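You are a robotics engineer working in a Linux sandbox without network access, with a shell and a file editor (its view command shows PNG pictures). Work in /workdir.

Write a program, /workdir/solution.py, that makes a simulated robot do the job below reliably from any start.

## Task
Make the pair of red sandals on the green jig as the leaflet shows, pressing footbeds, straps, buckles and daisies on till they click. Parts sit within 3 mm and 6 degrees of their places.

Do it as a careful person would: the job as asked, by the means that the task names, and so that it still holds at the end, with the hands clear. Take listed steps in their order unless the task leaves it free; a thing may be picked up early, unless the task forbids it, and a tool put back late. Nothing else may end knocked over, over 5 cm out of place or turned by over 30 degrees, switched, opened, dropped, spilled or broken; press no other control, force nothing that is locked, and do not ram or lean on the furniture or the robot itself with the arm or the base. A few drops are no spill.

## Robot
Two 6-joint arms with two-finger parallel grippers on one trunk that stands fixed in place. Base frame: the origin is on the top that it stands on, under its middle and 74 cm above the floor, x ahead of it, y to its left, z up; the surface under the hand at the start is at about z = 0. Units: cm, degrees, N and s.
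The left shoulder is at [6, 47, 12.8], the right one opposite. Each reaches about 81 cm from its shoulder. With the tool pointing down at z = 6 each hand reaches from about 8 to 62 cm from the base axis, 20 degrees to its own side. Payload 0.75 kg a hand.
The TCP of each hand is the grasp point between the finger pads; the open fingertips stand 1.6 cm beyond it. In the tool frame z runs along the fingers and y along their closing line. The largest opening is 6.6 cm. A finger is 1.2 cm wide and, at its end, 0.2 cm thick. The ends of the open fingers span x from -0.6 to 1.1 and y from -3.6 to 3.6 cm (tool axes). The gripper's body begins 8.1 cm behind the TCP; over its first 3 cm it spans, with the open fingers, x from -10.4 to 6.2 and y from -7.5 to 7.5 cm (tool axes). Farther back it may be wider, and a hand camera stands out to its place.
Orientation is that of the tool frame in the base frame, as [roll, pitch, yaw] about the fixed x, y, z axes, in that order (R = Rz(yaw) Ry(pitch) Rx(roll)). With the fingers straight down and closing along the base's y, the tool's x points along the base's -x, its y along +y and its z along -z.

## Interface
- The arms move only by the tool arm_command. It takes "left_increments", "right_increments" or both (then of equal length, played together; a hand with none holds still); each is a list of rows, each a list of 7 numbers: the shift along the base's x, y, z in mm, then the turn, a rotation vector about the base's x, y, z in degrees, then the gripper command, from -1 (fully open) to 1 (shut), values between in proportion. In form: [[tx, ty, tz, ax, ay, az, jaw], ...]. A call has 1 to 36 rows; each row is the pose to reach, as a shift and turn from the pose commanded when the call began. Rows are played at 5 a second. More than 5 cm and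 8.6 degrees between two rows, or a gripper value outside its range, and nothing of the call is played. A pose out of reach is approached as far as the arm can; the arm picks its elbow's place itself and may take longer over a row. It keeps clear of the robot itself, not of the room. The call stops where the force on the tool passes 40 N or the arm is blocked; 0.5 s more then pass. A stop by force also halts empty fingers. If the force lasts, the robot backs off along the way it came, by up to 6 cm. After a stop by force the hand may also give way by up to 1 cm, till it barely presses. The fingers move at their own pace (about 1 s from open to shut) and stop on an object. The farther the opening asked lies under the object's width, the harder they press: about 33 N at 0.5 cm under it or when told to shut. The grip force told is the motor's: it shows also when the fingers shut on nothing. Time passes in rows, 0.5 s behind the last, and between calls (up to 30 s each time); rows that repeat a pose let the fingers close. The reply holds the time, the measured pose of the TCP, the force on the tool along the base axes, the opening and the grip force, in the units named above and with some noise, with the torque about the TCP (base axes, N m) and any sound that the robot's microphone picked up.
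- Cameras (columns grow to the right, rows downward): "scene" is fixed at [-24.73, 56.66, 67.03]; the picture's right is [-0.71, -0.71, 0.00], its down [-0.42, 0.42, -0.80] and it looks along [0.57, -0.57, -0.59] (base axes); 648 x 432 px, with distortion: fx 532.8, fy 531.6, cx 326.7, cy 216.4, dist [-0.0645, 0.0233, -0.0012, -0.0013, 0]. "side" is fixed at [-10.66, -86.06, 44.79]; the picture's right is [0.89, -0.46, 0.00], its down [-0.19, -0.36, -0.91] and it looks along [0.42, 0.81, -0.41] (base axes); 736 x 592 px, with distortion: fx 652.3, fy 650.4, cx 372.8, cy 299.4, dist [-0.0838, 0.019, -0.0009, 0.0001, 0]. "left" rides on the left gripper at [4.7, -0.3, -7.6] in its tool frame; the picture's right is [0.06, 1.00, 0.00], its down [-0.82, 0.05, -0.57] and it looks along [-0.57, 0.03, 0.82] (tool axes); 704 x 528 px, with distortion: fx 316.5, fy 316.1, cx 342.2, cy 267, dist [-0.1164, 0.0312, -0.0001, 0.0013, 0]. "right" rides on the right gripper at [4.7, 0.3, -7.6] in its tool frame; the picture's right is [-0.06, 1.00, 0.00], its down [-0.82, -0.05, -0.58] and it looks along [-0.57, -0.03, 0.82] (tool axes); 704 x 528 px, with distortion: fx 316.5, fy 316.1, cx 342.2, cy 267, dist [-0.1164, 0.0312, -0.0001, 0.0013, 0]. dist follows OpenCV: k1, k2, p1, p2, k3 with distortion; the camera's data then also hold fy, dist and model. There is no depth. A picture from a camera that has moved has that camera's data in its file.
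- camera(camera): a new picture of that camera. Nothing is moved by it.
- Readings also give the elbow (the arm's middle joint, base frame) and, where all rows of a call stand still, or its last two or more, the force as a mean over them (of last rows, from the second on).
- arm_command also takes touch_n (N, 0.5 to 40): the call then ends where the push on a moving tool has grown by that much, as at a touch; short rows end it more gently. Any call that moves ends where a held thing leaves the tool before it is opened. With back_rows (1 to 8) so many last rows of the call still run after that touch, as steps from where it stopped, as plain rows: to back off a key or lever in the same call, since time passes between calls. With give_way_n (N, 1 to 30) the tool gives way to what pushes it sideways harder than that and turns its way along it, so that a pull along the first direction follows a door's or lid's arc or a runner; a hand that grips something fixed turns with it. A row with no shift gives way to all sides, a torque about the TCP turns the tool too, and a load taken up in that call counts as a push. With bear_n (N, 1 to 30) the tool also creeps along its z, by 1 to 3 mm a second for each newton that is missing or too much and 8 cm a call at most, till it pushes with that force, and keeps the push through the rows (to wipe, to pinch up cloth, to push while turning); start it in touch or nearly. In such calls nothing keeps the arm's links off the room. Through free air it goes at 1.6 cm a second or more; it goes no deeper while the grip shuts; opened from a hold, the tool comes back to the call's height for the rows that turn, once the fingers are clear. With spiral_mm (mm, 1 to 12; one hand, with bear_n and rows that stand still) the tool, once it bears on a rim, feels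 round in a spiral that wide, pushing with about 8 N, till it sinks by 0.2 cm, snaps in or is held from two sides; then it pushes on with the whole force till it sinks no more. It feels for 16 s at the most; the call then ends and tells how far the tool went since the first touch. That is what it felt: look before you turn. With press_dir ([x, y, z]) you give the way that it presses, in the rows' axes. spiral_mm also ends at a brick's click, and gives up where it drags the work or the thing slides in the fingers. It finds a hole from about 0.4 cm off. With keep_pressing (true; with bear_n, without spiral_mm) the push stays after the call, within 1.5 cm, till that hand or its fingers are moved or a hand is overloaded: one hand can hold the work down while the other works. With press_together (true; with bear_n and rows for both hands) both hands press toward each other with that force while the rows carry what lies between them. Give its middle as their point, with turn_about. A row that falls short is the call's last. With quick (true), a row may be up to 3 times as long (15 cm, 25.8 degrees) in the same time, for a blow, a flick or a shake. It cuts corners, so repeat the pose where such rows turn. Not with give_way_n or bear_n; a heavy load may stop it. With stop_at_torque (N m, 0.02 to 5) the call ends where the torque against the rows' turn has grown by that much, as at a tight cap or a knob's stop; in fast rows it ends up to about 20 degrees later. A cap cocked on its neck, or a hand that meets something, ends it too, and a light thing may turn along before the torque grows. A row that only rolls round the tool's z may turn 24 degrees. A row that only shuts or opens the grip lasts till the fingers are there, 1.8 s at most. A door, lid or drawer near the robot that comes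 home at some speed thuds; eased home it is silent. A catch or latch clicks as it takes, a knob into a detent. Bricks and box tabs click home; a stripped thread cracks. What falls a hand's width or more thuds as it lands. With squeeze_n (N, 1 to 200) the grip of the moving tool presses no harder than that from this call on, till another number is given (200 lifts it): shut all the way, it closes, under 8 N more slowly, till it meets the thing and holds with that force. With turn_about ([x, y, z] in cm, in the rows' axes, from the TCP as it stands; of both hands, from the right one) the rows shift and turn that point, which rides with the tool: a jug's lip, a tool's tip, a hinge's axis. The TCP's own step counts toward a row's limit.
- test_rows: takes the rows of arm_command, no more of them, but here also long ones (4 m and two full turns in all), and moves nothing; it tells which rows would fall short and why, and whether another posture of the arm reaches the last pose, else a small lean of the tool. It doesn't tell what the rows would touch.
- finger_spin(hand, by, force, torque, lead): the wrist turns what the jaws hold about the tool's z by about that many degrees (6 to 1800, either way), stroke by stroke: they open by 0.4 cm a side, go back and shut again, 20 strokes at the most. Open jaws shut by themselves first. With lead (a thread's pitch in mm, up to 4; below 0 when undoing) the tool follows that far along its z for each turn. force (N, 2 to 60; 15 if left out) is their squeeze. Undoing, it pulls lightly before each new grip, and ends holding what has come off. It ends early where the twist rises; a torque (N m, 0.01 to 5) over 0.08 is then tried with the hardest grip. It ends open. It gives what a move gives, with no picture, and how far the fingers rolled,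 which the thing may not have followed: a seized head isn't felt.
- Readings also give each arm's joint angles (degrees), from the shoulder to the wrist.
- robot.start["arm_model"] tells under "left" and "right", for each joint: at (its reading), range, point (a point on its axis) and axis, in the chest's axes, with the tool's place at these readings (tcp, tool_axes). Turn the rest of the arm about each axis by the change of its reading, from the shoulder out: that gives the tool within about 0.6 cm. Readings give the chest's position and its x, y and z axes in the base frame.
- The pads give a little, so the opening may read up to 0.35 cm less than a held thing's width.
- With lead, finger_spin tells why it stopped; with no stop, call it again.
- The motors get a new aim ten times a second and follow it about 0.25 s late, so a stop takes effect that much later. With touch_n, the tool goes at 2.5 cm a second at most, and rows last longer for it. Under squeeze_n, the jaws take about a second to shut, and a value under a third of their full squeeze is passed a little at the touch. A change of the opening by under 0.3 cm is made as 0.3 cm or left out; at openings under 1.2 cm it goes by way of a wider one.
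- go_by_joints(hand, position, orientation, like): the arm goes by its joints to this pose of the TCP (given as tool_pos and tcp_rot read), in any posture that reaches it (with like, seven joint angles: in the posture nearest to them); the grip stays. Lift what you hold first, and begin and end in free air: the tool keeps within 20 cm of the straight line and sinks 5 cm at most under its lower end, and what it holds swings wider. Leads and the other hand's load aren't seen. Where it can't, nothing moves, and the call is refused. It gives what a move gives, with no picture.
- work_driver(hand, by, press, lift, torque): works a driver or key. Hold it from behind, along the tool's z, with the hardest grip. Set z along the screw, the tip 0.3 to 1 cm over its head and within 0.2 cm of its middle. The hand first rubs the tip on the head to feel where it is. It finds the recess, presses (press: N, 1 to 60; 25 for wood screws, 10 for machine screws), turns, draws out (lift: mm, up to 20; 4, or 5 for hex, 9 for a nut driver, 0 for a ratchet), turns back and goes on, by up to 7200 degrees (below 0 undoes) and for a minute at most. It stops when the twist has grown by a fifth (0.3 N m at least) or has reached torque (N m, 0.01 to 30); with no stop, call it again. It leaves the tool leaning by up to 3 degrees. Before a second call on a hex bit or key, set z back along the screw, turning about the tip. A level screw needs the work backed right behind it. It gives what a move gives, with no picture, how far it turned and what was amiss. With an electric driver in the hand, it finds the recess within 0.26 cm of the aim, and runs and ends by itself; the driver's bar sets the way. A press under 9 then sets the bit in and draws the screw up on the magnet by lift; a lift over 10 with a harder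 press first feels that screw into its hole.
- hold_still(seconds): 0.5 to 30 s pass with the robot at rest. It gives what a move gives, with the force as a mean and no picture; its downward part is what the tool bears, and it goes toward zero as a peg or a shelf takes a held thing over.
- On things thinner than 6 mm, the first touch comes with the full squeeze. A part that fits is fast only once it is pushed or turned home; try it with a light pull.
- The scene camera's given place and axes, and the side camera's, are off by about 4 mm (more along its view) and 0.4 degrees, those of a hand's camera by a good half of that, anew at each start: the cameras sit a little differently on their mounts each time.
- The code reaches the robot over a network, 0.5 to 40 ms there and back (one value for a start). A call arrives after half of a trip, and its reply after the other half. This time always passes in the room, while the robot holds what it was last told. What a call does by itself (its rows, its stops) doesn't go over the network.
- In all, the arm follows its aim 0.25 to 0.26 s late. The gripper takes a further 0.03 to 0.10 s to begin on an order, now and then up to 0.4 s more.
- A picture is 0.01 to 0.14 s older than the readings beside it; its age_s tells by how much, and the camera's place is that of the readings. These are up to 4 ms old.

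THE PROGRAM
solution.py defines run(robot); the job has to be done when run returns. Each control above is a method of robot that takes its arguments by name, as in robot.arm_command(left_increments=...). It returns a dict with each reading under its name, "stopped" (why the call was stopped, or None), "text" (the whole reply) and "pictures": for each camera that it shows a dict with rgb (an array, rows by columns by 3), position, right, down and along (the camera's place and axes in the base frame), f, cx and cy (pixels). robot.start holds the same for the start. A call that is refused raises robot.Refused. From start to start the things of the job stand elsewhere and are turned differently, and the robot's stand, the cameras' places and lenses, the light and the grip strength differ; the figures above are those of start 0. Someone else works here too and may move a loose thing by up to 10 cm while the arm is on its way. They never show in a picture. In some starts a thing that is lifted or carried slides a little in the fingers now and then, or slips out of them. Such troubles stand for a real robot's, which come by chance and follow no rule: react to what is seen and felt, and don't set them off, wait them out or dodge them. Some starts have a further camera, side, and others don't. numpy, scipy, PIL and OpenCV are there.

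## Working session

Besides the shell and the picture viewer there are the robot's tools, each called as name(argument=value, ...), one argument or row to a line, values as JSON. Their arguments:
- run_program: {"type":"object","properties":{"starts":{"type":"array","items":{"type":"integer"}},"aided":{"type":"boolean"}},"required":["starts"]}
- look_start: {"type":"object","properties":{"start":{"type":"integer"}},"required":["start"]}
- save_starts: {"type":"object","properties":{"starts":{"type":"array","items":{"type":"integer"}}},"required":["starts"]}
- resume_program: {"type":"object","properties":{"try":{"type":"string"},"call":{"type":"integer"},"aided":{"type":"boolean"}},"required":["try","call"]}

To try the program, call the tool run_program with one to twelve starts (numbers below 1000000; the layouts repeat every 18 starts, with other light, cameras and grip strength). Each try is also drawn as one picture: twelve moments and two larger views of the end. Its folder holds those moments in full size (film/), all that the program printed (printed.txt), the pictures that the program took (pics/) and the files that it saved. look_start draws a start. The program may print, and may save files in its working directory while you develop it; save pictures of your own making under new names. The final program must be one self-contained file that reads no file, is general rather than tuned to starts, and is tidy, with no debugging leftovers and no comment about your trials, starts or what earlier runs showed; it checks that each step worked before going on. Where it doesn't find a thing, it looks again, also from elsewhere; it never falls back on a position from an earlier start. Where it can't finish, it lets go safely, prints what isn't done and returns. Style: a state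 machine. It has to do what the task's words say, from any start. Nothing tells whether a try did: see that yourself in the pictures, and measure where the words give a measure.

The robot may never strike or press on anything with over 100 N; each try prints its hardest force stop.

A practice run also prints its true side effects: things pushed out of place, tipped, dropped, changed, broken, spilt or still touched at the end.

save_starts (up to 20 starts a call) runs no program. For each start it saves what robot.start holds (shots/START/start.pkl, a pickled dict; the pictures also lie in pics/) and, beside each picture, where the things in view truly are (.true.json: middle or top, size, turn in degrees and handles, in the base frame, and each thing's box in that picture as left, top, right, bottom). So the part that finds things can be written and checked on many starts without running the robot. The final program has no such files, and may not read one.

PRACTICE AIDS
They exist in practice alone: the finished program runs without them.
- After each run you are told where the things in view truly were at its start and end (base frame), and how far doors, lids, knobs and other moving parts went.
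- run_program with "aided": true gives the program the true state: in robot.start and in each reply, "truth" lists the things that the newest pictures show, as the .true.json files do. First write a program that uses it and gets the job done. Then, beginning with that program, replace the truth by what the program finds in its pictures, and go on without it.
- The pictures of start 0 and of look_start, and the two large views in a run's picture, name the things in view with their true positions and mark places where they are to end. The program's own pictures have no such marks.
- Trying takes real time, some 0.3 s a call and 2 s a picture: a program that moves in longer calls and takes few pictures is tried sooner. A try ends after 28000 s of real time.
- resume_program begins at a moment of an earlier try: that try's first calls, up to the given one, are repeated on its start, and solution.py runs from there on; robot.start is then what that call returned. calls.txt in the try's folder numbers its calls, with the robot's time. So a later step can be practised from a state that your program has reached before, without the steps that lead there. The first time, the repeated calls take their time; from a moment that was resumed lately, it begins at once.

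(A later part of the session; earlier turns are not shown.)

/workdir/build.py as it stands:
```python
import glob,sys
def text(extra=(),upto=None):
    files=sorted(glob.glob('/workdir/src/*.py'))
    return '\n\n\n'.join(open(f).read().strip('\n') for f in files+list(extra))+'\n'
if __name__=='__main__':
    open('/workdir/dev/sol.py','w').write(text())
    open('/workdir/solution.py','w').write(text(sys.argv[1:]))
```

```bash
cd /workdir && ls && wc -l src/*.py && cat src/k_job.py
```

```text
build.py
dev
go.py
lg.sh
pics
runs
shots
solution.py
src
start0
tmp
tools.py
  103 src/a_geometry.py
  206 src/b_shapes.py
  227 src/c_vision.py
  143 src/d_kinematics.py
   63 src/e_room.py
  192 src/f_hand.py
  101 src/g_search.py
  101 src/h_parts.py
  157 src/i_bench.py
  117 src/j_plan.py
  393 src/k_job.py
 1803 total
# ---------------------------------------------------------------- the job

# Where a hand looks for things: x, y to its own side, distance, heading to its own side, pitch.
SURVEY = [(32, 0, 30, -55, 0), (32, 3, 28, 0, -10), (22, 6, 25, -100, 0), (28, 20, 30, -130, 0),
          (14, 26, 30, -110, -10), (8, 26, 30, -60, -15), (24, 32, 26, -80, -10), (24, 40, 30, 0, -20),
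          (38, 38, 30, 35, -15), (42, 36, 26, -60, -5), (44, 22, 30, -10, -5), (28, 22, 25, 20, -5)]
IN_HAND = spread((.2, .05, .12), (2, 6, 2))
NUDGES = [(0, 0), (0, 0), (.16, 0), (-.16, 0), (0, .16), (0, -.16)]  # in the tool's axes, try after try
PRESSES = (4, 8, 12, 16, 20, 24, 28)
MOST_FORCE = 32
PATIENCE = 8  # setbacks with one part


class Setback(Exception):
    """A step didn't work; the job goes on from the state that is named."""

    def __init__(self, why, state):
        super().__init__(why)
        self.state = state


class Job:
    """The state machine: each state is a method that returns the next one."""

    def __init__(self, robot):
        self.robot = robot
        self.hands = [Hand(robot, name) for name in ('left', 'right')]
        self.bench = Bench(self.hands)
        self.hand = None  # the working arm; the other one is parked
        self.part = self.step = None
        self.views = []  # close-ups of the part as it lies
        self.in_hand = None  # its pose in the tool's axes while it is held
        self.setbacks = self.tries = 0
        self.state = self.survey

    def run(self):
        while self.state:
            try:
                self.state = self.state()
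            except (Setback, Blocked, self.robot.Refused) as trouble:
                print(f'{self.part.name if self.part else "survey"}: {trouble}')
                self.setbacks += 1
                if self.setbacks > PATIENCE + 3:
                    break
                self.state = self.give_up if self.setbacks > PATIENCE else getattr(trouble, 'state', self.recover)
        missing = [part.name for part in self.bench.parts if part.on_jig is None]
        print('Not done: ' + ', '.join(missing) if missing else 'Both sandals are made.')

    # ---- moving and looking

    def travel(self, goals):
        """Takes the working hand to the first of these poses that it can reach."""
        points, levels = gripper_points(round(self.hand.grip or self.hand.opening, 1))
        if self.in_hand is not None:
            load = apply(self.in_hand, self.part.shape.dots(.5)[0])
            points, levels = np.vstack([points, load]), np.r_[levels, np.zeros(len(load), int)]
        room = self.bench.room(None if self.in_hand is None else self.part)
        for goal in goals[:60]:
            path = self.hand.route(goal, room, points, levels)
            if path is not None:
                return self.hand.follow(path)
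        raise Blocked('no free way')

    def park(self):
        self.travel([pose(down(), (31, 45 * self.hand.side, 20))])

    def take_turn(self, hand):
        if self.hand not in (hand, None):
            self.park()
        self.hand = hand

    def nearest_hand(self, point):
        return min(self.hands, key=lambda hand: np.linalg.norm(hand.shoulder[:3, 3] - point))

    def look(self):
        """A picture of the working hand, which also improves the calibration."""
        view = self.hand.view()
        view.hide_fingers(FINGER, self.hand.opening)
        self.follow_load(view)
        self.bench.learn_from(view)
        self.follow_load(view)
        return view

    def follow_load(self, view):
        if self.in_hand is not None:
            self.part.pose = view.tool @ self.in_hand

    def look_round(self, point, distance, headings, pitch):
        """Pictures of a point, from headings counted from the arm's own direction to it."""
        self.take_turn(self.nearest_hand(point))
        self.hand.grip = FULL_OPENING
        ahead = np.degrees(np.arctan2(*(point - self.hand.shoulder[:3, 3])[1::-1]))
        views = []
        for heading in headings:
            self.travel(self.hand.viewpoints(point, distance, ahead + heading, pitch))
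            views.append(self.look())
        return views

    def sweep(self, hand, take_picture):
        """Pictures of the hand's half of the table; each sweep looks from other sides."""
        self.take_turn(hand)
        hand.grip, views = FULL_OPENING, []
        for x, y, distance, heading, pitch in SURVEY:
            self.travel(hand.viewpoints(np.array([x, y * hand.side, 1]), distance,
                                        heading * hand.side + 25 * (self.setbacks % 3) * (-1) ** self.setbacks, pitch))
            views.append(take_picture())
        return views

    def measure_load(self):
        """Looks how the part sits in the fingers, where it may have slid or swung."""
        if abs(self.hand.opening - self.step.grasp.width) > (1.2 if self.part.kind.soft else .33):
            raise Setback('it is not properly between the fingers', self.recover)
        view, part = self.look(), self.part
        shape = part.shape.squashed(min(1, self.hand.opening / self.step.grasp.width)) if part.kind.soft else part.shape
        others = [body for body in self.bench.bodies if body is not part]
        pads = view.tool @ shift(PAD_MIDDLE, 0, TIP - .4)
        fits = []
        for swing, slide in [(0, 0), *itertools.product((0, -12, 12, -25, 25, -40, 40, -55, 55), (0, .5))]:
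            guess = pads @ pose(turn(1, swing), (0, 0, slide)) @ invert(pads) @ part.pose
            fit = fit_edges([Body(shape, guess)], [view], others, pads, IN_HAND * (2.5 if fits else 1),
                            (14, 9, 5, 3, 2), min(4., 2 * shape.radius))
            fits.append((fit.share - .04 * bool(fits), fit.carry @ guess))
            if fits[0][0] > .72:
                break
        share, seen = max(fits, key=lambda fit: fit[0])
        self.load_share = share, len(fits)
        if share < .42:
            raise Setback('it is not seen in the fingers', self.recover)
        part.pose, self.in_hand = seen, invert(view.tool) @ seen
        return view

    def load_has_shifted(self):
        distance, angle = apart(invert(self.in_hand), self.step.grasp.tool)
        return distance > .6 or angle > 7

    def choose_step(self, planner):
        """Takes the planner's best step that keeps the robot clear of itself."""
        for _ in range(40):
            step = planner.first_step()
            if step is None:
                break
            self.take_turn(step.hand)
            barred = [self.in_hand is None and not self.can_reach(self.part.pose, step.grasp),
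                      not self.can_reach(step.goal, step.grasp)]
            if not any(barred):
                self.step = step
                return True
            planner.rule_out(barred)
        return False

    def can_reach(self, place, grasp):
        tool = place @ grasp.tool
        path = self.hand.detour(backed_off(tool, grasp, STAND_OFF), (1, 1))[::-6][::-1]
        return self.hand.can_follow(np.vstack([path, self.hand.linkage.joints(tool)]))

    def planner(self, under_way=None):
        return Planner(self.part, self.bench.seat_of(self.part), self.hands, self.bench.room(self.part), under_way)

    def release(self):
        self.part.pose, self.in_hand = self.hand.tool @ self.in_hand, None
        self.hand.set_grip(self.step.grasp.gap)
        self.hand.slide(backed_off(self.hand.tool, self.step.grasp, STAND_OFF), .7)

    def press_until_snap(self, contact):
        """Presses harder and harder; gives up where the tool stays too high or sinks too far."""
        hand, before = self.hand, 0
        for force in PRESSES:
            hand.push(contact, np.r_[np.linspace(before, force, 2), force, force])
            height, before = hand.tool[2, 3] - contact[2, 3], force
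            if hand.snapped or hand.force[2] > MOST_FORCE or height < -.7 or (height > .45 and force > 10):
                break
        hand.push(contact, np.array([before / 2, 0, 0, 0]))

    # ---- states

    def survey(self):
        """Calibrates both arms on the jig and the boards, and finds the parts."""
        self.bench = Bench(self.hands)
        for hand in self.hands:
            hand.recover_aim()
        self.hand = self.hand or self.hands[1]
        views = {hand: self.sweep(hand, hand.view) for hand in self.hands}
        for hand in self.hands:
            hand.learn_camera(views[hand])
            if not self.bench.find_landmarks(hand, views[hand]):
                raise Setback('the jig or a board is not found', self.survey)
        for reaches in ((10, 6, 3), (4, 2)):
            self.bench.recalibrate(sum(views.values(), []), reaches)
        for part in self.bench.parts:
            self.bench.find(part, views[self.hands[part.side < 0]], self.bench.half(part.side))
        return self.choose

    def choose(self):
        """The next part in the leaflet's order."""
        self.part = next((part for part in self.bench.parts if part.on_jig is None), None)
        self.setbacks = 0
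        if self.part is None:
            return self.finish
        return self.search if self.part.pose is None else self.examine

    def examine(self):
        """Measures from close by how the part lies."""
        self.last_place = self.part.middle
        self.views = self.look_round(self.last_place, 14 + self.part.shape.radius, (55, -55), 12)
        if not self.bench.find(self.part, self.views, self.last_place[:2, None] + (-4, 4)):
            raise Setback('it is not where it was', self.search_near)
        return self.plan

    def search_near(self):
        views = self.look_round(self.last_place * (1, 1, 0), 30, (-100, -30, 30, 100), -5)
        found = self.bench.find(self.part, views, self.last_place[:2, None] + (-14, 14))
        return self.examine if found else self.search

    def search(self):
        for side in (self.part.side, -self.part.side):
            if self.bench.find(self.part, self.sweep(self.hands[side < 0], self.look), self.bench.half(side, 6)):
                return self.examine
        self.setbacks += 2
        raise Setback('it is not found', self.search)

    def plan(self):
        if not self.choose_step(self.planner()):
            raise Setback('no way to take it', self.examine)
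        return self.approach

    def approach(self):
        """Goes to stand before the part, and checks that it is still there."""
        grasp, part = self.step.grasp, self.part
        self.hand.grip = grasp.gap
        self.travel([backed_off(part.pose @ grasp.tool, grasp, STAND_OFF)])
        view, planned = self.look(), part.pose
        check = self.bench.refine(part, [view], (10, 6, 3, 2), (.12, 2))
        distance, angle = apart(planned, part.pose)
        self.approach_check = check.share, check.count, distance, angle
        part.pose = planned
        if check.count > 20 and (check.share < .35 or distance > .5 or angle > 10):
            raise Setback('it has been moved', self.examine)
        self.bench.measure(part, self.views + [view, view])
        return self.pick

    def pick(self):
        hand, grasp, part = self.hand, self.step.grasp, self.part
        for distance, speed, tolerance in ((2, 1, .12), (0, .4, .1)):
            goal = backed_off(part.pose @ grasp.tool, grasp, distance)
            hand.slide(goal, speed)
            hand.settle(goal, tolerance)
        self.in_hand = invert(hand.tool) @ part.pose
        hand.set_grip(0, 7, squeeze_n=10 if part.kind.soft else 200)
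        hand.slide(shift(z=STAND_OFF) @ hand.tool, .8)
        self.measure_load()
        self.tries = 0
        return self.carry

    def carry(self):
        """Brings the part above its goal; a part that has shifted in the fingers may need another goal."""
        if self.load_has_shifted() or self.tries >= len(NUDGES):
            self.step.grasp = replace(self.step.grasp, tool=invert(self.in_hand))
            planner = self.planner(self.step)
            if self.tries:
                planner.bar_seats()
            if not self.choose_step(planner):
                raise Setback('no place for it as it is held', self.recover)
            self.tries = 0
        self.travel([shift(z=STAND_OFF) @ self.step.goal @ invert(self.in_hand)])
        view = self.measure_load()
        if self.load_has_shifted():
            raise Setback('it has shifted in the fingers', self.carry)
        if self.step.seats and self.part.kind is not OUTSOLE:
            self.bench.fit_sandal(self.part.side, [view], .06)
        return self.seat if self.step.seats else self.set_down

    def set_down(self):
        goal = self.step.goal @ invert(self.in_hand)
        self.hand.slide(shift(z=.8) @ goal)
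        self.hand.slide(goal, .25)
        self.hand.settle(goal, .08)
        self.release()
        return self.examine

    def seat(self):
        """Lines the part up just above its seat, lowers it and presses it on."""
        hand, part = self.hand, self.part
        hover = shift(z=part.kind.lead_in + .35)
        hand.slide(hover @ self.seat_pose() @ invert(self.in_hand), .7)
        view = self.measure_load()
        if part.kind is not OUTSOLE:
            self.bench.fit_sandal(part.side, [view], .06)
        contact = self.seat_pose() @ invert(self.in_hand)
        contact[:2, 3] += contact[:2, :2] @ NUDGES[self.tries]
        hand.slide(hover @ contact, .3)
        hand.settle(hover @ contact)
        hand.snapped = False
        hand.slide(contact, .2)
        if part.kind.soft:
            hand.push(contact, np.array([2, 2, 2, 0, 0]))
            is_home = hand.tool[2, 3] - contact[2, 3] < .4
        else:
            self.press_until_snap(contact)
            is_home = hand.snapped
        if is_home:
            self.release()
            return self.press if part.kind is FOOTBED and not hand.snapped else self.inspect
        self.tries += 1
        hand.slide(shift(z=STAND_OFF) @ hand.tool, .5)
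        self.measure_load()
        return self.carry

    def seat_pose(self):
        """The part's seat as last measured, in the symmetric turn that was planned."""
        seat, fold = self.bench.seat_of(self.part), 360 / self.part.kind.folds
        return seat @ pose(turn(2, fold * round(yaw_of(invert(seat) @ self.step.goal) / fold)))

    def press(self):
        """The footbed is too soft to be pressed on by its sides, so the shut fingertips press its top."""
        hand, part = self.hand, self.part
        self.bench.refine(part, [self.look()], (10, 6, 3, 2), (.2, 3))
        distance, angle = apart(self.seat_pose(), part.pose)
        if distance > .5 or angle > 4:
            raise Setback('it does not lie on its pegs', self.examine)
        hand.set_grip(0, 6, squeeze_n=200)
        rotation = hand.tool[:3, :3]
        for y in (-.8, *np.array(PEGS)[:, 1]):
            contact = pose(rotation, apply(self.seat_pose(), np.array([[0, y, 1.8]]))[0]) @ shift(-PAD_MIDDLE, 0, -TIP)
            hand.slide(shift(z=1.5) @ contact)
            hand.slide(contact, .25)
            self.press_until_snap(contact)
            hand.slide(shift(z=1.5) @ contact)
            if hand.snapped:
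                break
        hand.slide(shift(z=STAND_OFF) @ contact)
        if not hand.snapped:
            raise Setback('it has not clicked', self.examine)
        return self.inspect

    def inspect(self):
        """Checks that the part sits in its place, and measures the sandal anew."""
        part, seat = self.part, self.seat_pose()
        part.pose = seat
        views = self.look_round(part.middle, 12 + part.shape.radius, (55, -55), 10)
        fit = self.bench.refine(part, views)
        self.inspected = fit.share, invert(seat) @ part.pose
        distance, angle = apart(seat, part.pose)
        if fit.share < .4 or distance > (.26 if part.kind is OUTSOLE else .5) or angle > 25 / part.shape.radius:
            raise Setback('it does not sit in its place', self.examine)
        part.pose = seat
        part.on_jig = invert(self.bench.jig.pose) @ seat
        self.bench.fit_sandal(part.side, views, .3)
        return self.choose

    def recover(self):
        """After a stop: gets clear, and lays down whatever is still held."""
        hand = self.hand
        hand.slide(shift(z=3) @ hand.tool, .7)
        hand.recover_aim()
        if self.part is None:
            return self.survey
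        if self.in_hand is not None and hand.opening > .12:
            self.part.pose = hand.tool @ self.in_hand
            return self.lay_down
        if self.in_hand is not None:
            self.part.pose, self.in_hand = hand.tool @ self.in_hand, None
            self.last_place, self.part.pose = self.part.middle, None
            return self.search_near
        return self.search if self.part.pose is None else self.examine

    def lay_down(self):
        """Lowers a badly held part onto a free spot until it touches, and lets go."""
        hand, part = self.hand, self.part
        spots = sorted(free_spots(part, self.bench.room(part), [hand]),
                       key=lambda spot: np.linalg.norm(spot - part.middle))
        goals = []
        for spot in spots:
            for tool in hand.upright_poses():
                corners = apply(tool @ self.in_hand, part.shape.corners)
                under = np.r_[corners[:, :2].mean(0), min(corners[:, 2].min(), tool[2, 3] - TIP - .1)]
                goals.append(shift(*spot - under + (0, 0, 3)) @ tool)
        self.travel(goals)
        hand.slide(shift(z=-2.9) @ hand.tool, .25)
        self.release()
        return self.examine

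    def finish(self):
        self.park()

    def give_up(self):
        self.hand.recover_aim()
        if self.in_hand is not None:
            self.lay_down()
        self.park()


def run(robot):
    Job(robot).run()
```

```bash
cd /workdir && cat dev/hook.py && cat go.py && cat lg.sh && cat dev/cfg.json && cat dev/patch1.py
```

```text
# development only: logging, checkpoints
import pickle,time,os,glob,re,json,resource
np.set_printoptions(precision=2,suppress=True,linewidth=200)
CFG=json.load(open('/workdir/dev/cfg.json'))
LOG=open('log.txt','w')
def log(*a): print(*a,file=LOG,flush=True)
def tw(T): t=to_twist(T);return np.r_[t[:3],np.degrees(t[3:])].round(2)
class Spy:
    def __init__(s,r,n=0): s.r=r;s.start=r.start;s.Refused=r.Refused;s.n=n;s.truth={};s.t=0;s.seen=[];s.fails=0
    def __getattr__(s,k):
        if k in('r','__getstate__','__setstate__'): raise AttributeError(k)
        f=getattr(s.r,k)
        def g(**kw):
            r=f(**kw);s.n+=1;s.t=r.get('t',s.t)
            if r.get('truth') and k=='camera': s.seen=r['truth']
            if k in('arm_command','hold_still'):
                if r['stopped'] or r.get('heard','snap')!='snap': log('   >>',s.n,(r['stopped'] or '')[:130],r.get('heard',''))
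            if k=='test_rows' and 'fall short' in r['text']:
                s.fails+=1
                if s.fails in CFG.get('fails',[]): log('   test',r['text'][:330].replace('\n',' / '))
            return r
        return g
def unpack(v):
    if 'png' in v: v['image']=cv2.imdecode(v.pop('png'),1);v['free']=cv2.imdecode(v['free'],0)
    return v
def vstate(s):
    if not hasattr(s,'_png'): s._png=cv2.imencode('.jpg',s.image,[cv2.IMWRITE_JPEG_QUALITY,98,cv2.IMWRITE_JPEG_SAMPLING_FACTOR,cv2.IMWRITE_JPEG_SAMPLING_FACTOR_444])[1]
    d={k:v for k,v in s.__dict__.items() if k not in('image','_png')};d['png']=s._png;d['free']=cv2.imencode('.png',s.free)[1];return d
View.__getstate__=vstate;View.__setstate__=lambda s,d:s.__dict__.update(unpack(d))
class Pk(pickle.Pickler):
    def persistent_id(s,o):
        if isinstance(o,Spy): return 'robot'
        if isinstance(o,Kind): return 'kind:'+o.name
        if isinstance(o,type) and o.__name__ in globals() and globals()[o.__name__] is o and o.__module__ not in('builtins','numpy'): return 'cls:'+o.__name__
def unpickle(path,robot=None):
    class Up(pickle.Unpickler):
        def persistent_load(s,i):
            return robot if i=='robot' else globals()[i[4:]] if i[:4]=='cls:' else [k for k in KINDS if k.name==i[5:]][0]
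    j=Up(open(path,'rb')).load()
    for p in j.bench.parts:
        q=Part(p.kind,p.side);p.shape,p.seat=q.shape,q.seat
    return j
def truth_of(spy,part):
    c=[t for t in spy.seen if part.kind.name in t['name'] and 'centre' in t]
    if not c or part.pose is None: return ''
    t=min(c,key=lambda t:np.linalg.norm(part.middle-t['centre']));return f"true {t['centre']} y{t['yaw']} t{t['tilt']} me {part.middle} y{yaw_of(part.pose):.0f} t{tilt_of(part.pose):.0f}"
def wrap(cls,name,show):
    f=getattr(cls,name)
    def g(s,*a,**k):
        r=f(s,*a,**k);m=show(s,r,*a,**k)
        if m is not None: log('  ',name,m)
        return r
    setattr(cls,name,g)
def run(robot):
    spy=Spy(robot,CFG.get('call',0))
    job=unpickle(glob.glob(f"/workdir/runs/{CFG['from']}*/ck{CFG['call']}.pkl")[0],spy) if CFG.get('from') else Job(spy)
    job.spy=spy;globals()['JOB']=job
    if CFG.get('patch'): exec(open(CFG['patch']).read(),globals())
    def traced(name):
        f=getattr(Job,name)
        def g(s):
            if name in CFG.get('ck',[]): Pk(open(f'ck{spy.n}.pkl','wb')).dump(s)
            if name=='examine' and CFG.get('until') and s.part.name==CFG['until']: return None
            if name in CFG['states']: log(f'[{spy.n}]',name,s.part.name if s.part else '')
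            try: return f(s)
            except Exception as e:
                log(f'!! [{spy.n}] {name} {s.part and s.part.name}: {type(e).__name__} {str(e)[:100]}')
                if not os.path.exists(f'ck{spy.n}.pkl'): Pk(open(f'ckfail{spy.n}.pkl','wb')).dump(s)
                raise
        g.__name__=name;setattr(Job,name,g)
    for name in 'survey choose examine search_near search plan approach pick carry set_down seat press inspect recover lay_down finish give_up'.split(): traced(name)
    job.state=getattr(job,job.state.__name__)
    try: job.run()
    except BaseException:
        import traceback;log(traceback.format_exc()[-700:]);Pk(open('ckcrash.pkl','wb')).dump(job)
    log('end',spy.n,spy.t,'cpu',round(time.process_time()),'MB',resource.getrusage(0).ru_maxrss//1024,'missing',[p.name for p in job.bench.parts if p.on_jig is None])
# dev: go.py key=value ... ; builds solution.py with the hook and dry-runs it up to the first robot call
import sys,json,os,subprocess,runpy,pickle,ast
cfg=json.load(open('/workdir/dev/cfg.json'))
for k in('from','call','until'): cfg.pop(k,None)
for a in sys.argv[1:]:
    k,v=a.split('=',1)
    try: cfg[k]=v if k=='from' else ast.literal_eval(v)
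    except Exception: cfg[k]=v
json.dump(cfg,open('/workdir/dev/cfg.json','w'))
subprocess.run([sys.executable,'build.py','dev/hook.py'],cwd='/workdir')
os.chdir('/workdir/tmp')
class R:
    start=pickle.load(open('/workdir/shots/0/start.pkl','rb'));Refused=KeyError
    def __getattr__(s,k):
        def f(**kw): print('dry run ok:',k);sys.stdout.flush();os._exit(0)
        return f
runpy.run_path('/workdir/solution.py')['run'](R());print(open('log.txt').read())
#!/bin/bash
# dev: lg.sh [run] : compact log
d=$(ls -d /workdir/runs/$1*/ | tail -1); grep -v "${2:-settle\|measure_sandal}" $d/log.txt | cut -c1-230 | sed 's/measure_in_hand/inh/; s/  */ /g; s/\[ /[/g; s/\b0\././g'
{"states": ["examine"], "ck": ["examine", "plan", "carry", "seat", "set_down", "inspect"], "patch": "/workdir/dev/patch1.py", "fails": []}
def ml(s,r): s.last_view=r;return f"{s.load_share[0]:.2f}/{s.load_share[1]} {tw(s.in_hand@s.step.grasp.tool)} o{s.hand.opening}"
wrap(Job,'measure_load',ml)
def lk(s,r):
    s.recent=(getattr(s,'recent',[])+[r])[-3:]
wrap(Job,'look',lk)
wrap(Job,'examine',lambda s,r:f"{fit_edges([s.part],s.views,s.bench.bodies,s.part.pose,spread(.01,.01),(2,)).share:.2f} "+truth_of(s.spy,s.part))
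wrap(Job,'approach',lambda s,r:np.round(s.approach_check,2))
wrap(Job,'inspect',lambda s,r:f"{s.inspected[0]:.2f} {tw(s.inspected[1])} sandal {tw(shift(*-FOOTPRINT*(s.part.side,1,1))@s.bench.sandal(s.part.side)[0].on_jig)[[0,1,5]]} "+truth_of(s.spy,s.part))
wrap(Job,'choose_step',lambda s,r,p:r and f"{s.step.hand.name} w{s.step.grasp.width} tilt {180-tilt_of(s.part.pose@s.step.grasp.tool):.0f}>{180-tilt_of(s.step.goal@s.step.grasp.tool):.0f} {s.step.seats or s.step.goal[:3,3]}")
def push(h,contact,forces,f=Hand.push):
    if forces[0]==0 or forces[0]==2 and len(forces)==5: h.trace=[(h.tool-contact)[:3,3].round(2)]
    f(h,contact,forces)
    if forces[-1]>0: h.trace.append(f"{forces[-1]:.0f}:{h.force[2]:.0f}/{(h.tool-contact)[2,3]:.2f}")
    else: log('   push',*h.trace,(h.tool-contact)[:3,3].round(2),'SNAP' if h.snapped else '-')
Hand.push=push
```

```bash
cd /workdir && cat src/a_geometry.py src/b_shapes.py
```

```text
"""Makes the pair of sandals on the jig, in the order of the leaflet.

The hand cameras are calibrated on the fingers, the jig and the boards; every
part is found by fitting its mesh to the edges in the pictures.  A state machine
then looks, plans, picks, carries, seats and checks one part after the other.
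Units are cm, degrees and N; poses are 4 x 4 matrices.
"""
import copy
import functools
import itertools
from dataclasses import dataclass, replace

import cv2
import numpy as np
from scipy import ndimage
from scipy.interpolate import CubicSpline
from scipy.spatial.transform import Rotation


# ---------------------------------------------------------------- geometry

def turn(axis, degrees):
    """Rotation matrices about the x, y or z axis (0, 1, 2)."""
    angle = np.radians(degrees)
    out = np.zeros(np.shape(angle) + (3, 3))
    i, j = (axis + 1) % 3, (axis + 2) % 3
    out[..., axis, axis] = 1
    out[..., i, i] = out[..., j, j] = np.cos(angle)
    out[..., j, i] = np.sin(angle)
    out[..., i, j] = -np.sin(angle)
    return out


def pose(rotation=np.eye(3), at=(0, 0, 0)):
    shape = np.broadcast_shapes(np.shape(rotation)[:-2], np.shape(at)[:-1])
    out = np.zeros(shape + (4, 4))
    out[..., :3, :3], out[..., :3, 3], out[..., 3, 3] = rotation, at, 1
    return out


def shift(x=0., y=0., z=0.):
    return pose(at=(x, y, z))


def level_pose(x, y, z, yaw):
    return pose(turn(2, yaw), np.stack(np.broadcast_arrays(x, y, z), -1))


def invert(frame):
    back = np.swapaxes(frame[..., :3, :3], -1, -2)
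    return pose(back, -(back @ frame[..., :3, 3:])[..., 0])


def apply(frame, points):
    """Points (n, 3) carried by one pose or by a stack of poses."""
    return points @ np.swapaxes(frame[..., :3, :3], -1, -2) + frame[..., None, :3, 3]


def from_twist(twist):
    """Pose from a shift and a rotation vector in radians."""
    twist = np.asarray(twist, float)
    return pose(Rotation.from_rotvec(twist[..., 3:]).as_matrix(), twist[..., :3])


def to_twist(frame):
    return np.concatenate([frame[..., :3, 3], Rotation.from_matrix(frame[..., :3, :3]).as_rotvec()], -1)


def apart(a, b):
    """Distance and angle between two poses."""
    twist = to_twist(invert(a) @ b)
    return np.linalg.norm(twist[..., :3], axis=-1), np.degrees(np.linalg.norm(twist[..., 3:], axis=-1))


def between(a, b, shares):
    """Poses on the straight way from a to b."""
    return a @ from_twist(np.multiply.outer(shares, to_twist(invert(a) @ b)))


def yaw_of(frame):
    return np.degrees(np.arctan2(frame[..., 1, 0], frame[..., 0, 0]))


def tilt_of(frame):
    return np.degrees(np.arccos(np.clip(frame[..., 2, 2], -1, 1)))


def unit(vectors):
    return vectors / (np.linalg.norm(vectors, axis=-1, keepdims=True) + 1e-12)


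def ramp(x, zero, one):
    return np.clip((x - zero) / (one - zero), 0, 1)


def spread(shift_cm, turn_degrees):
    """Standard deviations of a twist; either part may be given by axis."""
    return np.r_[np.broadcast_to(shift_cm, 3), np.radians(np.broadcast_to(turn_degrees, 3))]


def down(yaw=0., pitch=0.):
    """Tool rotation with the fingers down, leaning by pitch away from the camera."""
    return turn(2, yaw) @ turn(1, -np.asarray(pitch, float)) @ np.diag([-1., 1., -1.])
# ---------------------------------------------------------------- shapes
# Left parts; x runs across the foot, y from heel to toe, z up from the underside.

RED, TAN, CREAM, GREEN, MINT, BROWN, WHITE, STEEL, YELLOW, BLACK, TABLE = range(11)
SOLE = [(-.04, -8.32), (1.53, -7.66), (2.32, -5.81), (2.45, -2.93), (2.59, -.86), (3, 1.89), (3.1, 4.46),
        (2.44, 7.18), (.66, 8.37), (-1.55, 7.5), (-2.87, 5.22), (-3.17, 2.57), (-2.9, .07), (-2.58, -3.21),
        (-2.39, -5.91), (-1.64, -7.65)]
PINS = [(1.61, -8.23), (3.49, 1.87), (2.94, 7.29), (-2.94, 6.3), (-3.58, 1.91), (-1.68, -8.23)]
PEGS = [(.06, -5.23), (.06, 3.55)]
NOTCHES = [(-5.15, -3.88, 2.16, -2.24), (-1.63, .64, 2.23, -2.44), (2.79, 4.47, 2.84, -2.77)]
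FOOTPRINT = np.array([-5.48, .27, 1.7])
BOARD_TOP = .8


class Shape:
    """A mesh made of closed solids, each given as corners, triangles and colour."""

    def __init__(self, solids):
        self.solids = solids
        starts = np.cumsum([0] + [len(corners) for corners, _, _ in solids])
        self.corners = np.vstack([corners for corners, _, _ in solids])
        self.faces = np.vstack([faces + start for start, (_, faces, _) in zip(starts, solids)])
        self.colours = np.concatenate([[colour] * len(faces) for _, faces, colour in solids])
        a, b, c = np.swapaxes(self.corners[self.faces], 0, 1)
        self.areas = np.linalg.norm(np.cross(b - a, c - a), axis=1) / 2
        self.normals = unit(np.cross(b - a, c - a))
        halves = self.faces[:, [0, 1, 1, 2, 2, 0]].reshape(-1, 2)
        order = np.lexsort((halves.max(1), halves.min(1)))
        self.edges, self.edge_faces = halves[order[::2]], order.reshape(-1, 2) // 3
        low, high = self.corners.min(0), self.corners.max(0)
        self.middle, self.radius = (low + high) / 2, np.linalg.norm(self.corners - (low + high) / 2, axis=1).max()

    def mirrored(self):
        return Shape([(corners * [-1, 1, 1], faces[:, ::-1], colour) for corners, faces, colour in self.solids])

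    def squashed(self, share):
        return Shape([(corners * [share, 1, 1], faces, colour) for corners, faces, colour in self.solids])

    @functools.lru_cache(maxsize=None)
    def dots(self, gap):
        """Points about a gap apart all over the surface, with their faces."""
        count = int(self.areas.sum() / gap ** 2)
        steps = np.arange(count) + .5
        faces = np.searchsorted(np.cumsum(self.areas), steps * gap ** 2)
        along, across = np.sqrt(steps * .7548777 % 1)[:, None], (steps * .5698403 % 1)[:, None]
        a, b, c = np.swapaxes(self.corners[self.faces[faces]], 0, 1)
        return a + along * (b - a + across * (c - b)), faces


def cross2(a, b):
    return a[..., 0] * b[..., 1] - a[..., 1] * b[..., 0]


def triangulate(outline):
    """Triangles that fill a counter-clockwise outline, by clipping ears."""
    left, triangles = list(range(len(outline))), []
    while len(left) > 3:
        points = outline[left]
        before, after = np.roll(points, 1, 0), np.roll(points, -1, 0)
        for k in np.argsort(np.linalg.norm(before - after, axis=1)):
            a, b, c = before[k], points[k], after[k]
            inside = np.min([cross2(q - p, points - p) for p, q in ((a, b), (b, c), (c, a))], axis=0) > 1e-9
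            if cross2(b - a, c - b) > 1e-9 and not inside.any():
                break
        triangles.append([left[k - 1], left[k], left[(k + 1) % len(left)]])
        left.pop(k)
    return np.array(triangles + [left])


def loft(rings, colour, cap=None):
    """A solid through rings that run counter-clockwise as seen from the last one."""
    rings = np.asarray(rings, float)
    count, size = rings.shape[:2]
    a = np.arange((count - 1) * size)
    b = a - a % size + (a + 1) % size
    cap = np.array([[0, k, k + 1] for k in range(1, size - 1)]) if cap is None else cap
    faces = np.vstack([np.c_[a, b, b + size], np.c_[a, b + size, a + size], cap[:, ::-1], cap + (count - 1) * size])
    return rings.reshape(-1, 3), faces, colour


def raised(outline, z):
    return np.c_[outline, np.broadcast_to(z, len(outline))]


def slab(outline, bottom, top, colour):
    return loft([raised(outline, bottom), raised(outline, top)], colour, triangulate(outline))


def spindle(centre, profile, colour, sides=12):
    circle = turn(2, np.arange(sides) * 360 / sides)[:, :2, 0]
    return loft([raised(centre + radius * circle, z) for radius, z in profile], colour)


def oblong(half_x, half_y, radius=.02, steps=2):
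    signs = np.repeat([(1, 1), (-1, 1), (-1, -1), (1, -1)], steps, axis=0)
    angles = np.add.outer(np.arange(4) * 90, np.linspace(0, 90, steps)).ravel()
    return signs * [half_x - radius, half_y - radius] + radius * turn(2, angles)[:, :2, 0]


def outward(path):
    along = unit(np.gradient(path, axis=0))
    return np.c_[along[:, 1], -along[:, 0]]


def sole_outline(grow=0., count=64):
    curve = CubicSpline(np.arange(len(SOLE) + 1), SOLE + SOLE[:1], bc_type='periodic')
    path = curve(np.arange(-1, count + 1) * len(SOLE) / count)
    return (path + grow * outward(path))[1:-1]


def band(path, sections):
    """Rings round a flat path; a section lies along the path's normal and across its plane."""
    return np.concatenate([path[:, None] + sections[..., :1] * outward(path)[:, None], sections[..., 1:]], -1)


def make_jig():
    top = FOOTPRINT[2]
    left = Shape([slab(sole_outline() + FOOTPRINT[:2], top - .01, top + .01, MINT)]
                 + [spindle(pin + FOOTPRINT[:2], [(.2, top), (.2, 2.3), (.06, 2.5)], STEEL, 6) for pin in PINS])
    return Shape([slab(oblong(11.5, 10.75, .1), 0, top, GREEN)] + left.solids + left.mirrored().solids)


def make_board():
    rails = [slab(oblong(3, .35) + place, BOARD_TOP, 1.5, TAN) for place in itertools.product((8.6, -1.15), (0, 9.2))]
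    return Shape([slab(oblong(12.5, 14), 0, BOARD_TOP, BROWN)] + rails)


def make_outsole():
    pegs = [spindle(peg, [(.36, .8), (.36, 1.4), (.28, 1.5)], CREAM) for peg in PEGS]
    return Shape([slab(sole_outline(.09), 0, .91, CREAM)] + pegs)


def make_footbed():
    outline = sole_outline(-.05, 256)
    tip = outline[:, 1].argmax()
    sides = []
    for side, (sign, rim) in enumerate(((1, outline[:tip + 1]), (-1, outline[:tip - 1:-1]))):
        rim = rim[sign * rim[:, 0] > .66 * (rim[:, 1] < 0) - 9 * (rim[:, 1] >= 0)]
        length = np.r_[0, np.cumsum(np.linalg.norm(np.diff(rim, axis=0), axis=1))]
        ends = np.reshape([-9, *np.array(NOTCHES)[:, :2].ravel(), 9], (4, 2))
        points = [(sign * .66, -7.97)]
        for k, count in enumerate((7, 3, 3, 9)):
            at = np.linspace(*np.interp(ends[k], rim[:, 1], length), count)
            points += zip(np.interp(at, length, rim[:, 0]), np.interp(at, length, rim[:, 1]))
            points += [(notch[2 + side], y) for notch in NOTCHES[k:k + 1] for y in notch[:2]]
        sides.append(np.array(points))
    notched = np.vstack([sides[0], sides[1][-2::-1]])
    return Shape([slab(sole_outline(-.05), 0, .85, TAN), slab(notched, .85, 1.75, TAN)])


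def make_heel_strap():
    half = np.array([(2.4, 1.08), (2.19, -.46), (1.58, -1.37), (.78, -1.87)])
    knots = np.vstack([half * [-1, 1], (0, -2.03), half[::-1]])
    length = np.r_[0, np.cumsum(np.linalg.norm(np.diff(knots, axis=0), axis=1))]
    bow = CubicSpline(length, knots, bc_type=((1, [0, -1]), (1, [0, 1])))(np.linspace(0, length[-1], 21))
    path = np.vstack([(-2.4, 2.2), bow, (2.4, 2.2)])
    section = oblong(.19, .825, .17, 3) + (0, 3.775)
    solids = [loft(band(path, np.tile(section, (len(path), 1, 1)))[:, ::-1], RED)]
    for place, size, tip in (((2.4, 1.6), (.19, .6), (.5, .8)), ((-2.4, 1.6), (.19, .6), (.5, .8)),
                             ((0, -2.03), (.6, .19), (.8, .5))):
        leg = oblong(*size)
        solids.append(loft([raised(leg * tip + place, 0), raised(leg + place, .21), raised(leg + place, 3.25)], RED))
    return Shape(solids)


def make_arch(half_span, spring, radii, half_width, slant, boss_top):
    """A strap over the foot: straight legs up to the spring, then a bow with these radii."""
    angles = np.linspace(0, 180, 23)
    radius = CubicSpline(np.linspace(0, 180, 11), [half_span, *radii, half_span], bc_type='clamped')(angles)
    bow = radius[:, None] * turn(2, angles)[:, :2, 0] + (0, spring)
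    path = np.vstack([(half_span, 0), (half_span, .3), bow, (-half_span, .3), (-half_span, 0)])
    sections = np.tile(oblong(.18, half_width, .14, 3), (len(path), 1, 1))
    sections[[0, -1]] *= (.9, 1 - .18 / half_width)
    rings = band(path, sections)[..., [0, 2, 1]]
    rings[..., 2] -= slant * rings[..., 1] * ramp(path[:, 1:], spring, path[:, 1].max())
    stud = [(r, boss_top + z) for r, z in ((.15, -.1), (.21, .27), (.17, .4), (.06, .48))]
    return Shape([loft(rings, RED), spindle((STUD_X, 0), [(.64, boss_top - .5), (.64, boss_top)], RED, 14),
                  spindle((STUD_X, 0), stud, STEEL, 10)])


def make_buckle():
    rings = [raised(oblong(1.2 - inset, .95 - inset, .4 - inset, 4), z)
             for inset, z in ((.17, 0), (0, .17), (0, .63), (.15, .78))]
    return Shape([loft(rings, STEEL)] + [slab(oblong(.38, .6, .1) + (x, 0), .77, .79, RED) for x in (-.49, .49)])


def make_daisy():
    angles = np.add.outer(np.arange(8) * 45, [-22.5, -12, -5, 5, 12]).ravel()
    petals = np.tile([.68, .87, .99, .99, .87], 8)[:, None] * turn(2, angles)[:, :2, 0]
    return Shape([slab(petals, 0, .72, WHITE), spindle((0, 0), [(.4, .7), (.4, .8), (.24, .87), (.05, .9)], YELLOW)])


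def finger_rings(sections, opening):
    """Rings of the finger on the tool's +y side; a section is z and the limits of x and y."""
    return np.array([[(x0, y0, z), (x1, y0, z), (x1, y1, z), (x0, y1, z)]
                     for z, x0, x1, y0, y1 in sections]) + (0, .987 * opening / 2, 0)


def make_fingers(sections, opening):
    rings = finger_rings(sections, opening)
    return Shape([loft(rings, BLACK), loft(rings[:, ::-1] * [1, -1, 1], BLACK)])


STUD_X = -.29
FINGERTIP = [(-3.2, -1.94, 1.76, .49, 2.3), (1.6, -.16, .83, 0, .15)]
FINGER = [(-6.2, -2.6, 2.8, .2, 5.6), (-4.2, -2.3, 2.1, .5, 3.4)] + FINGERTIP
```

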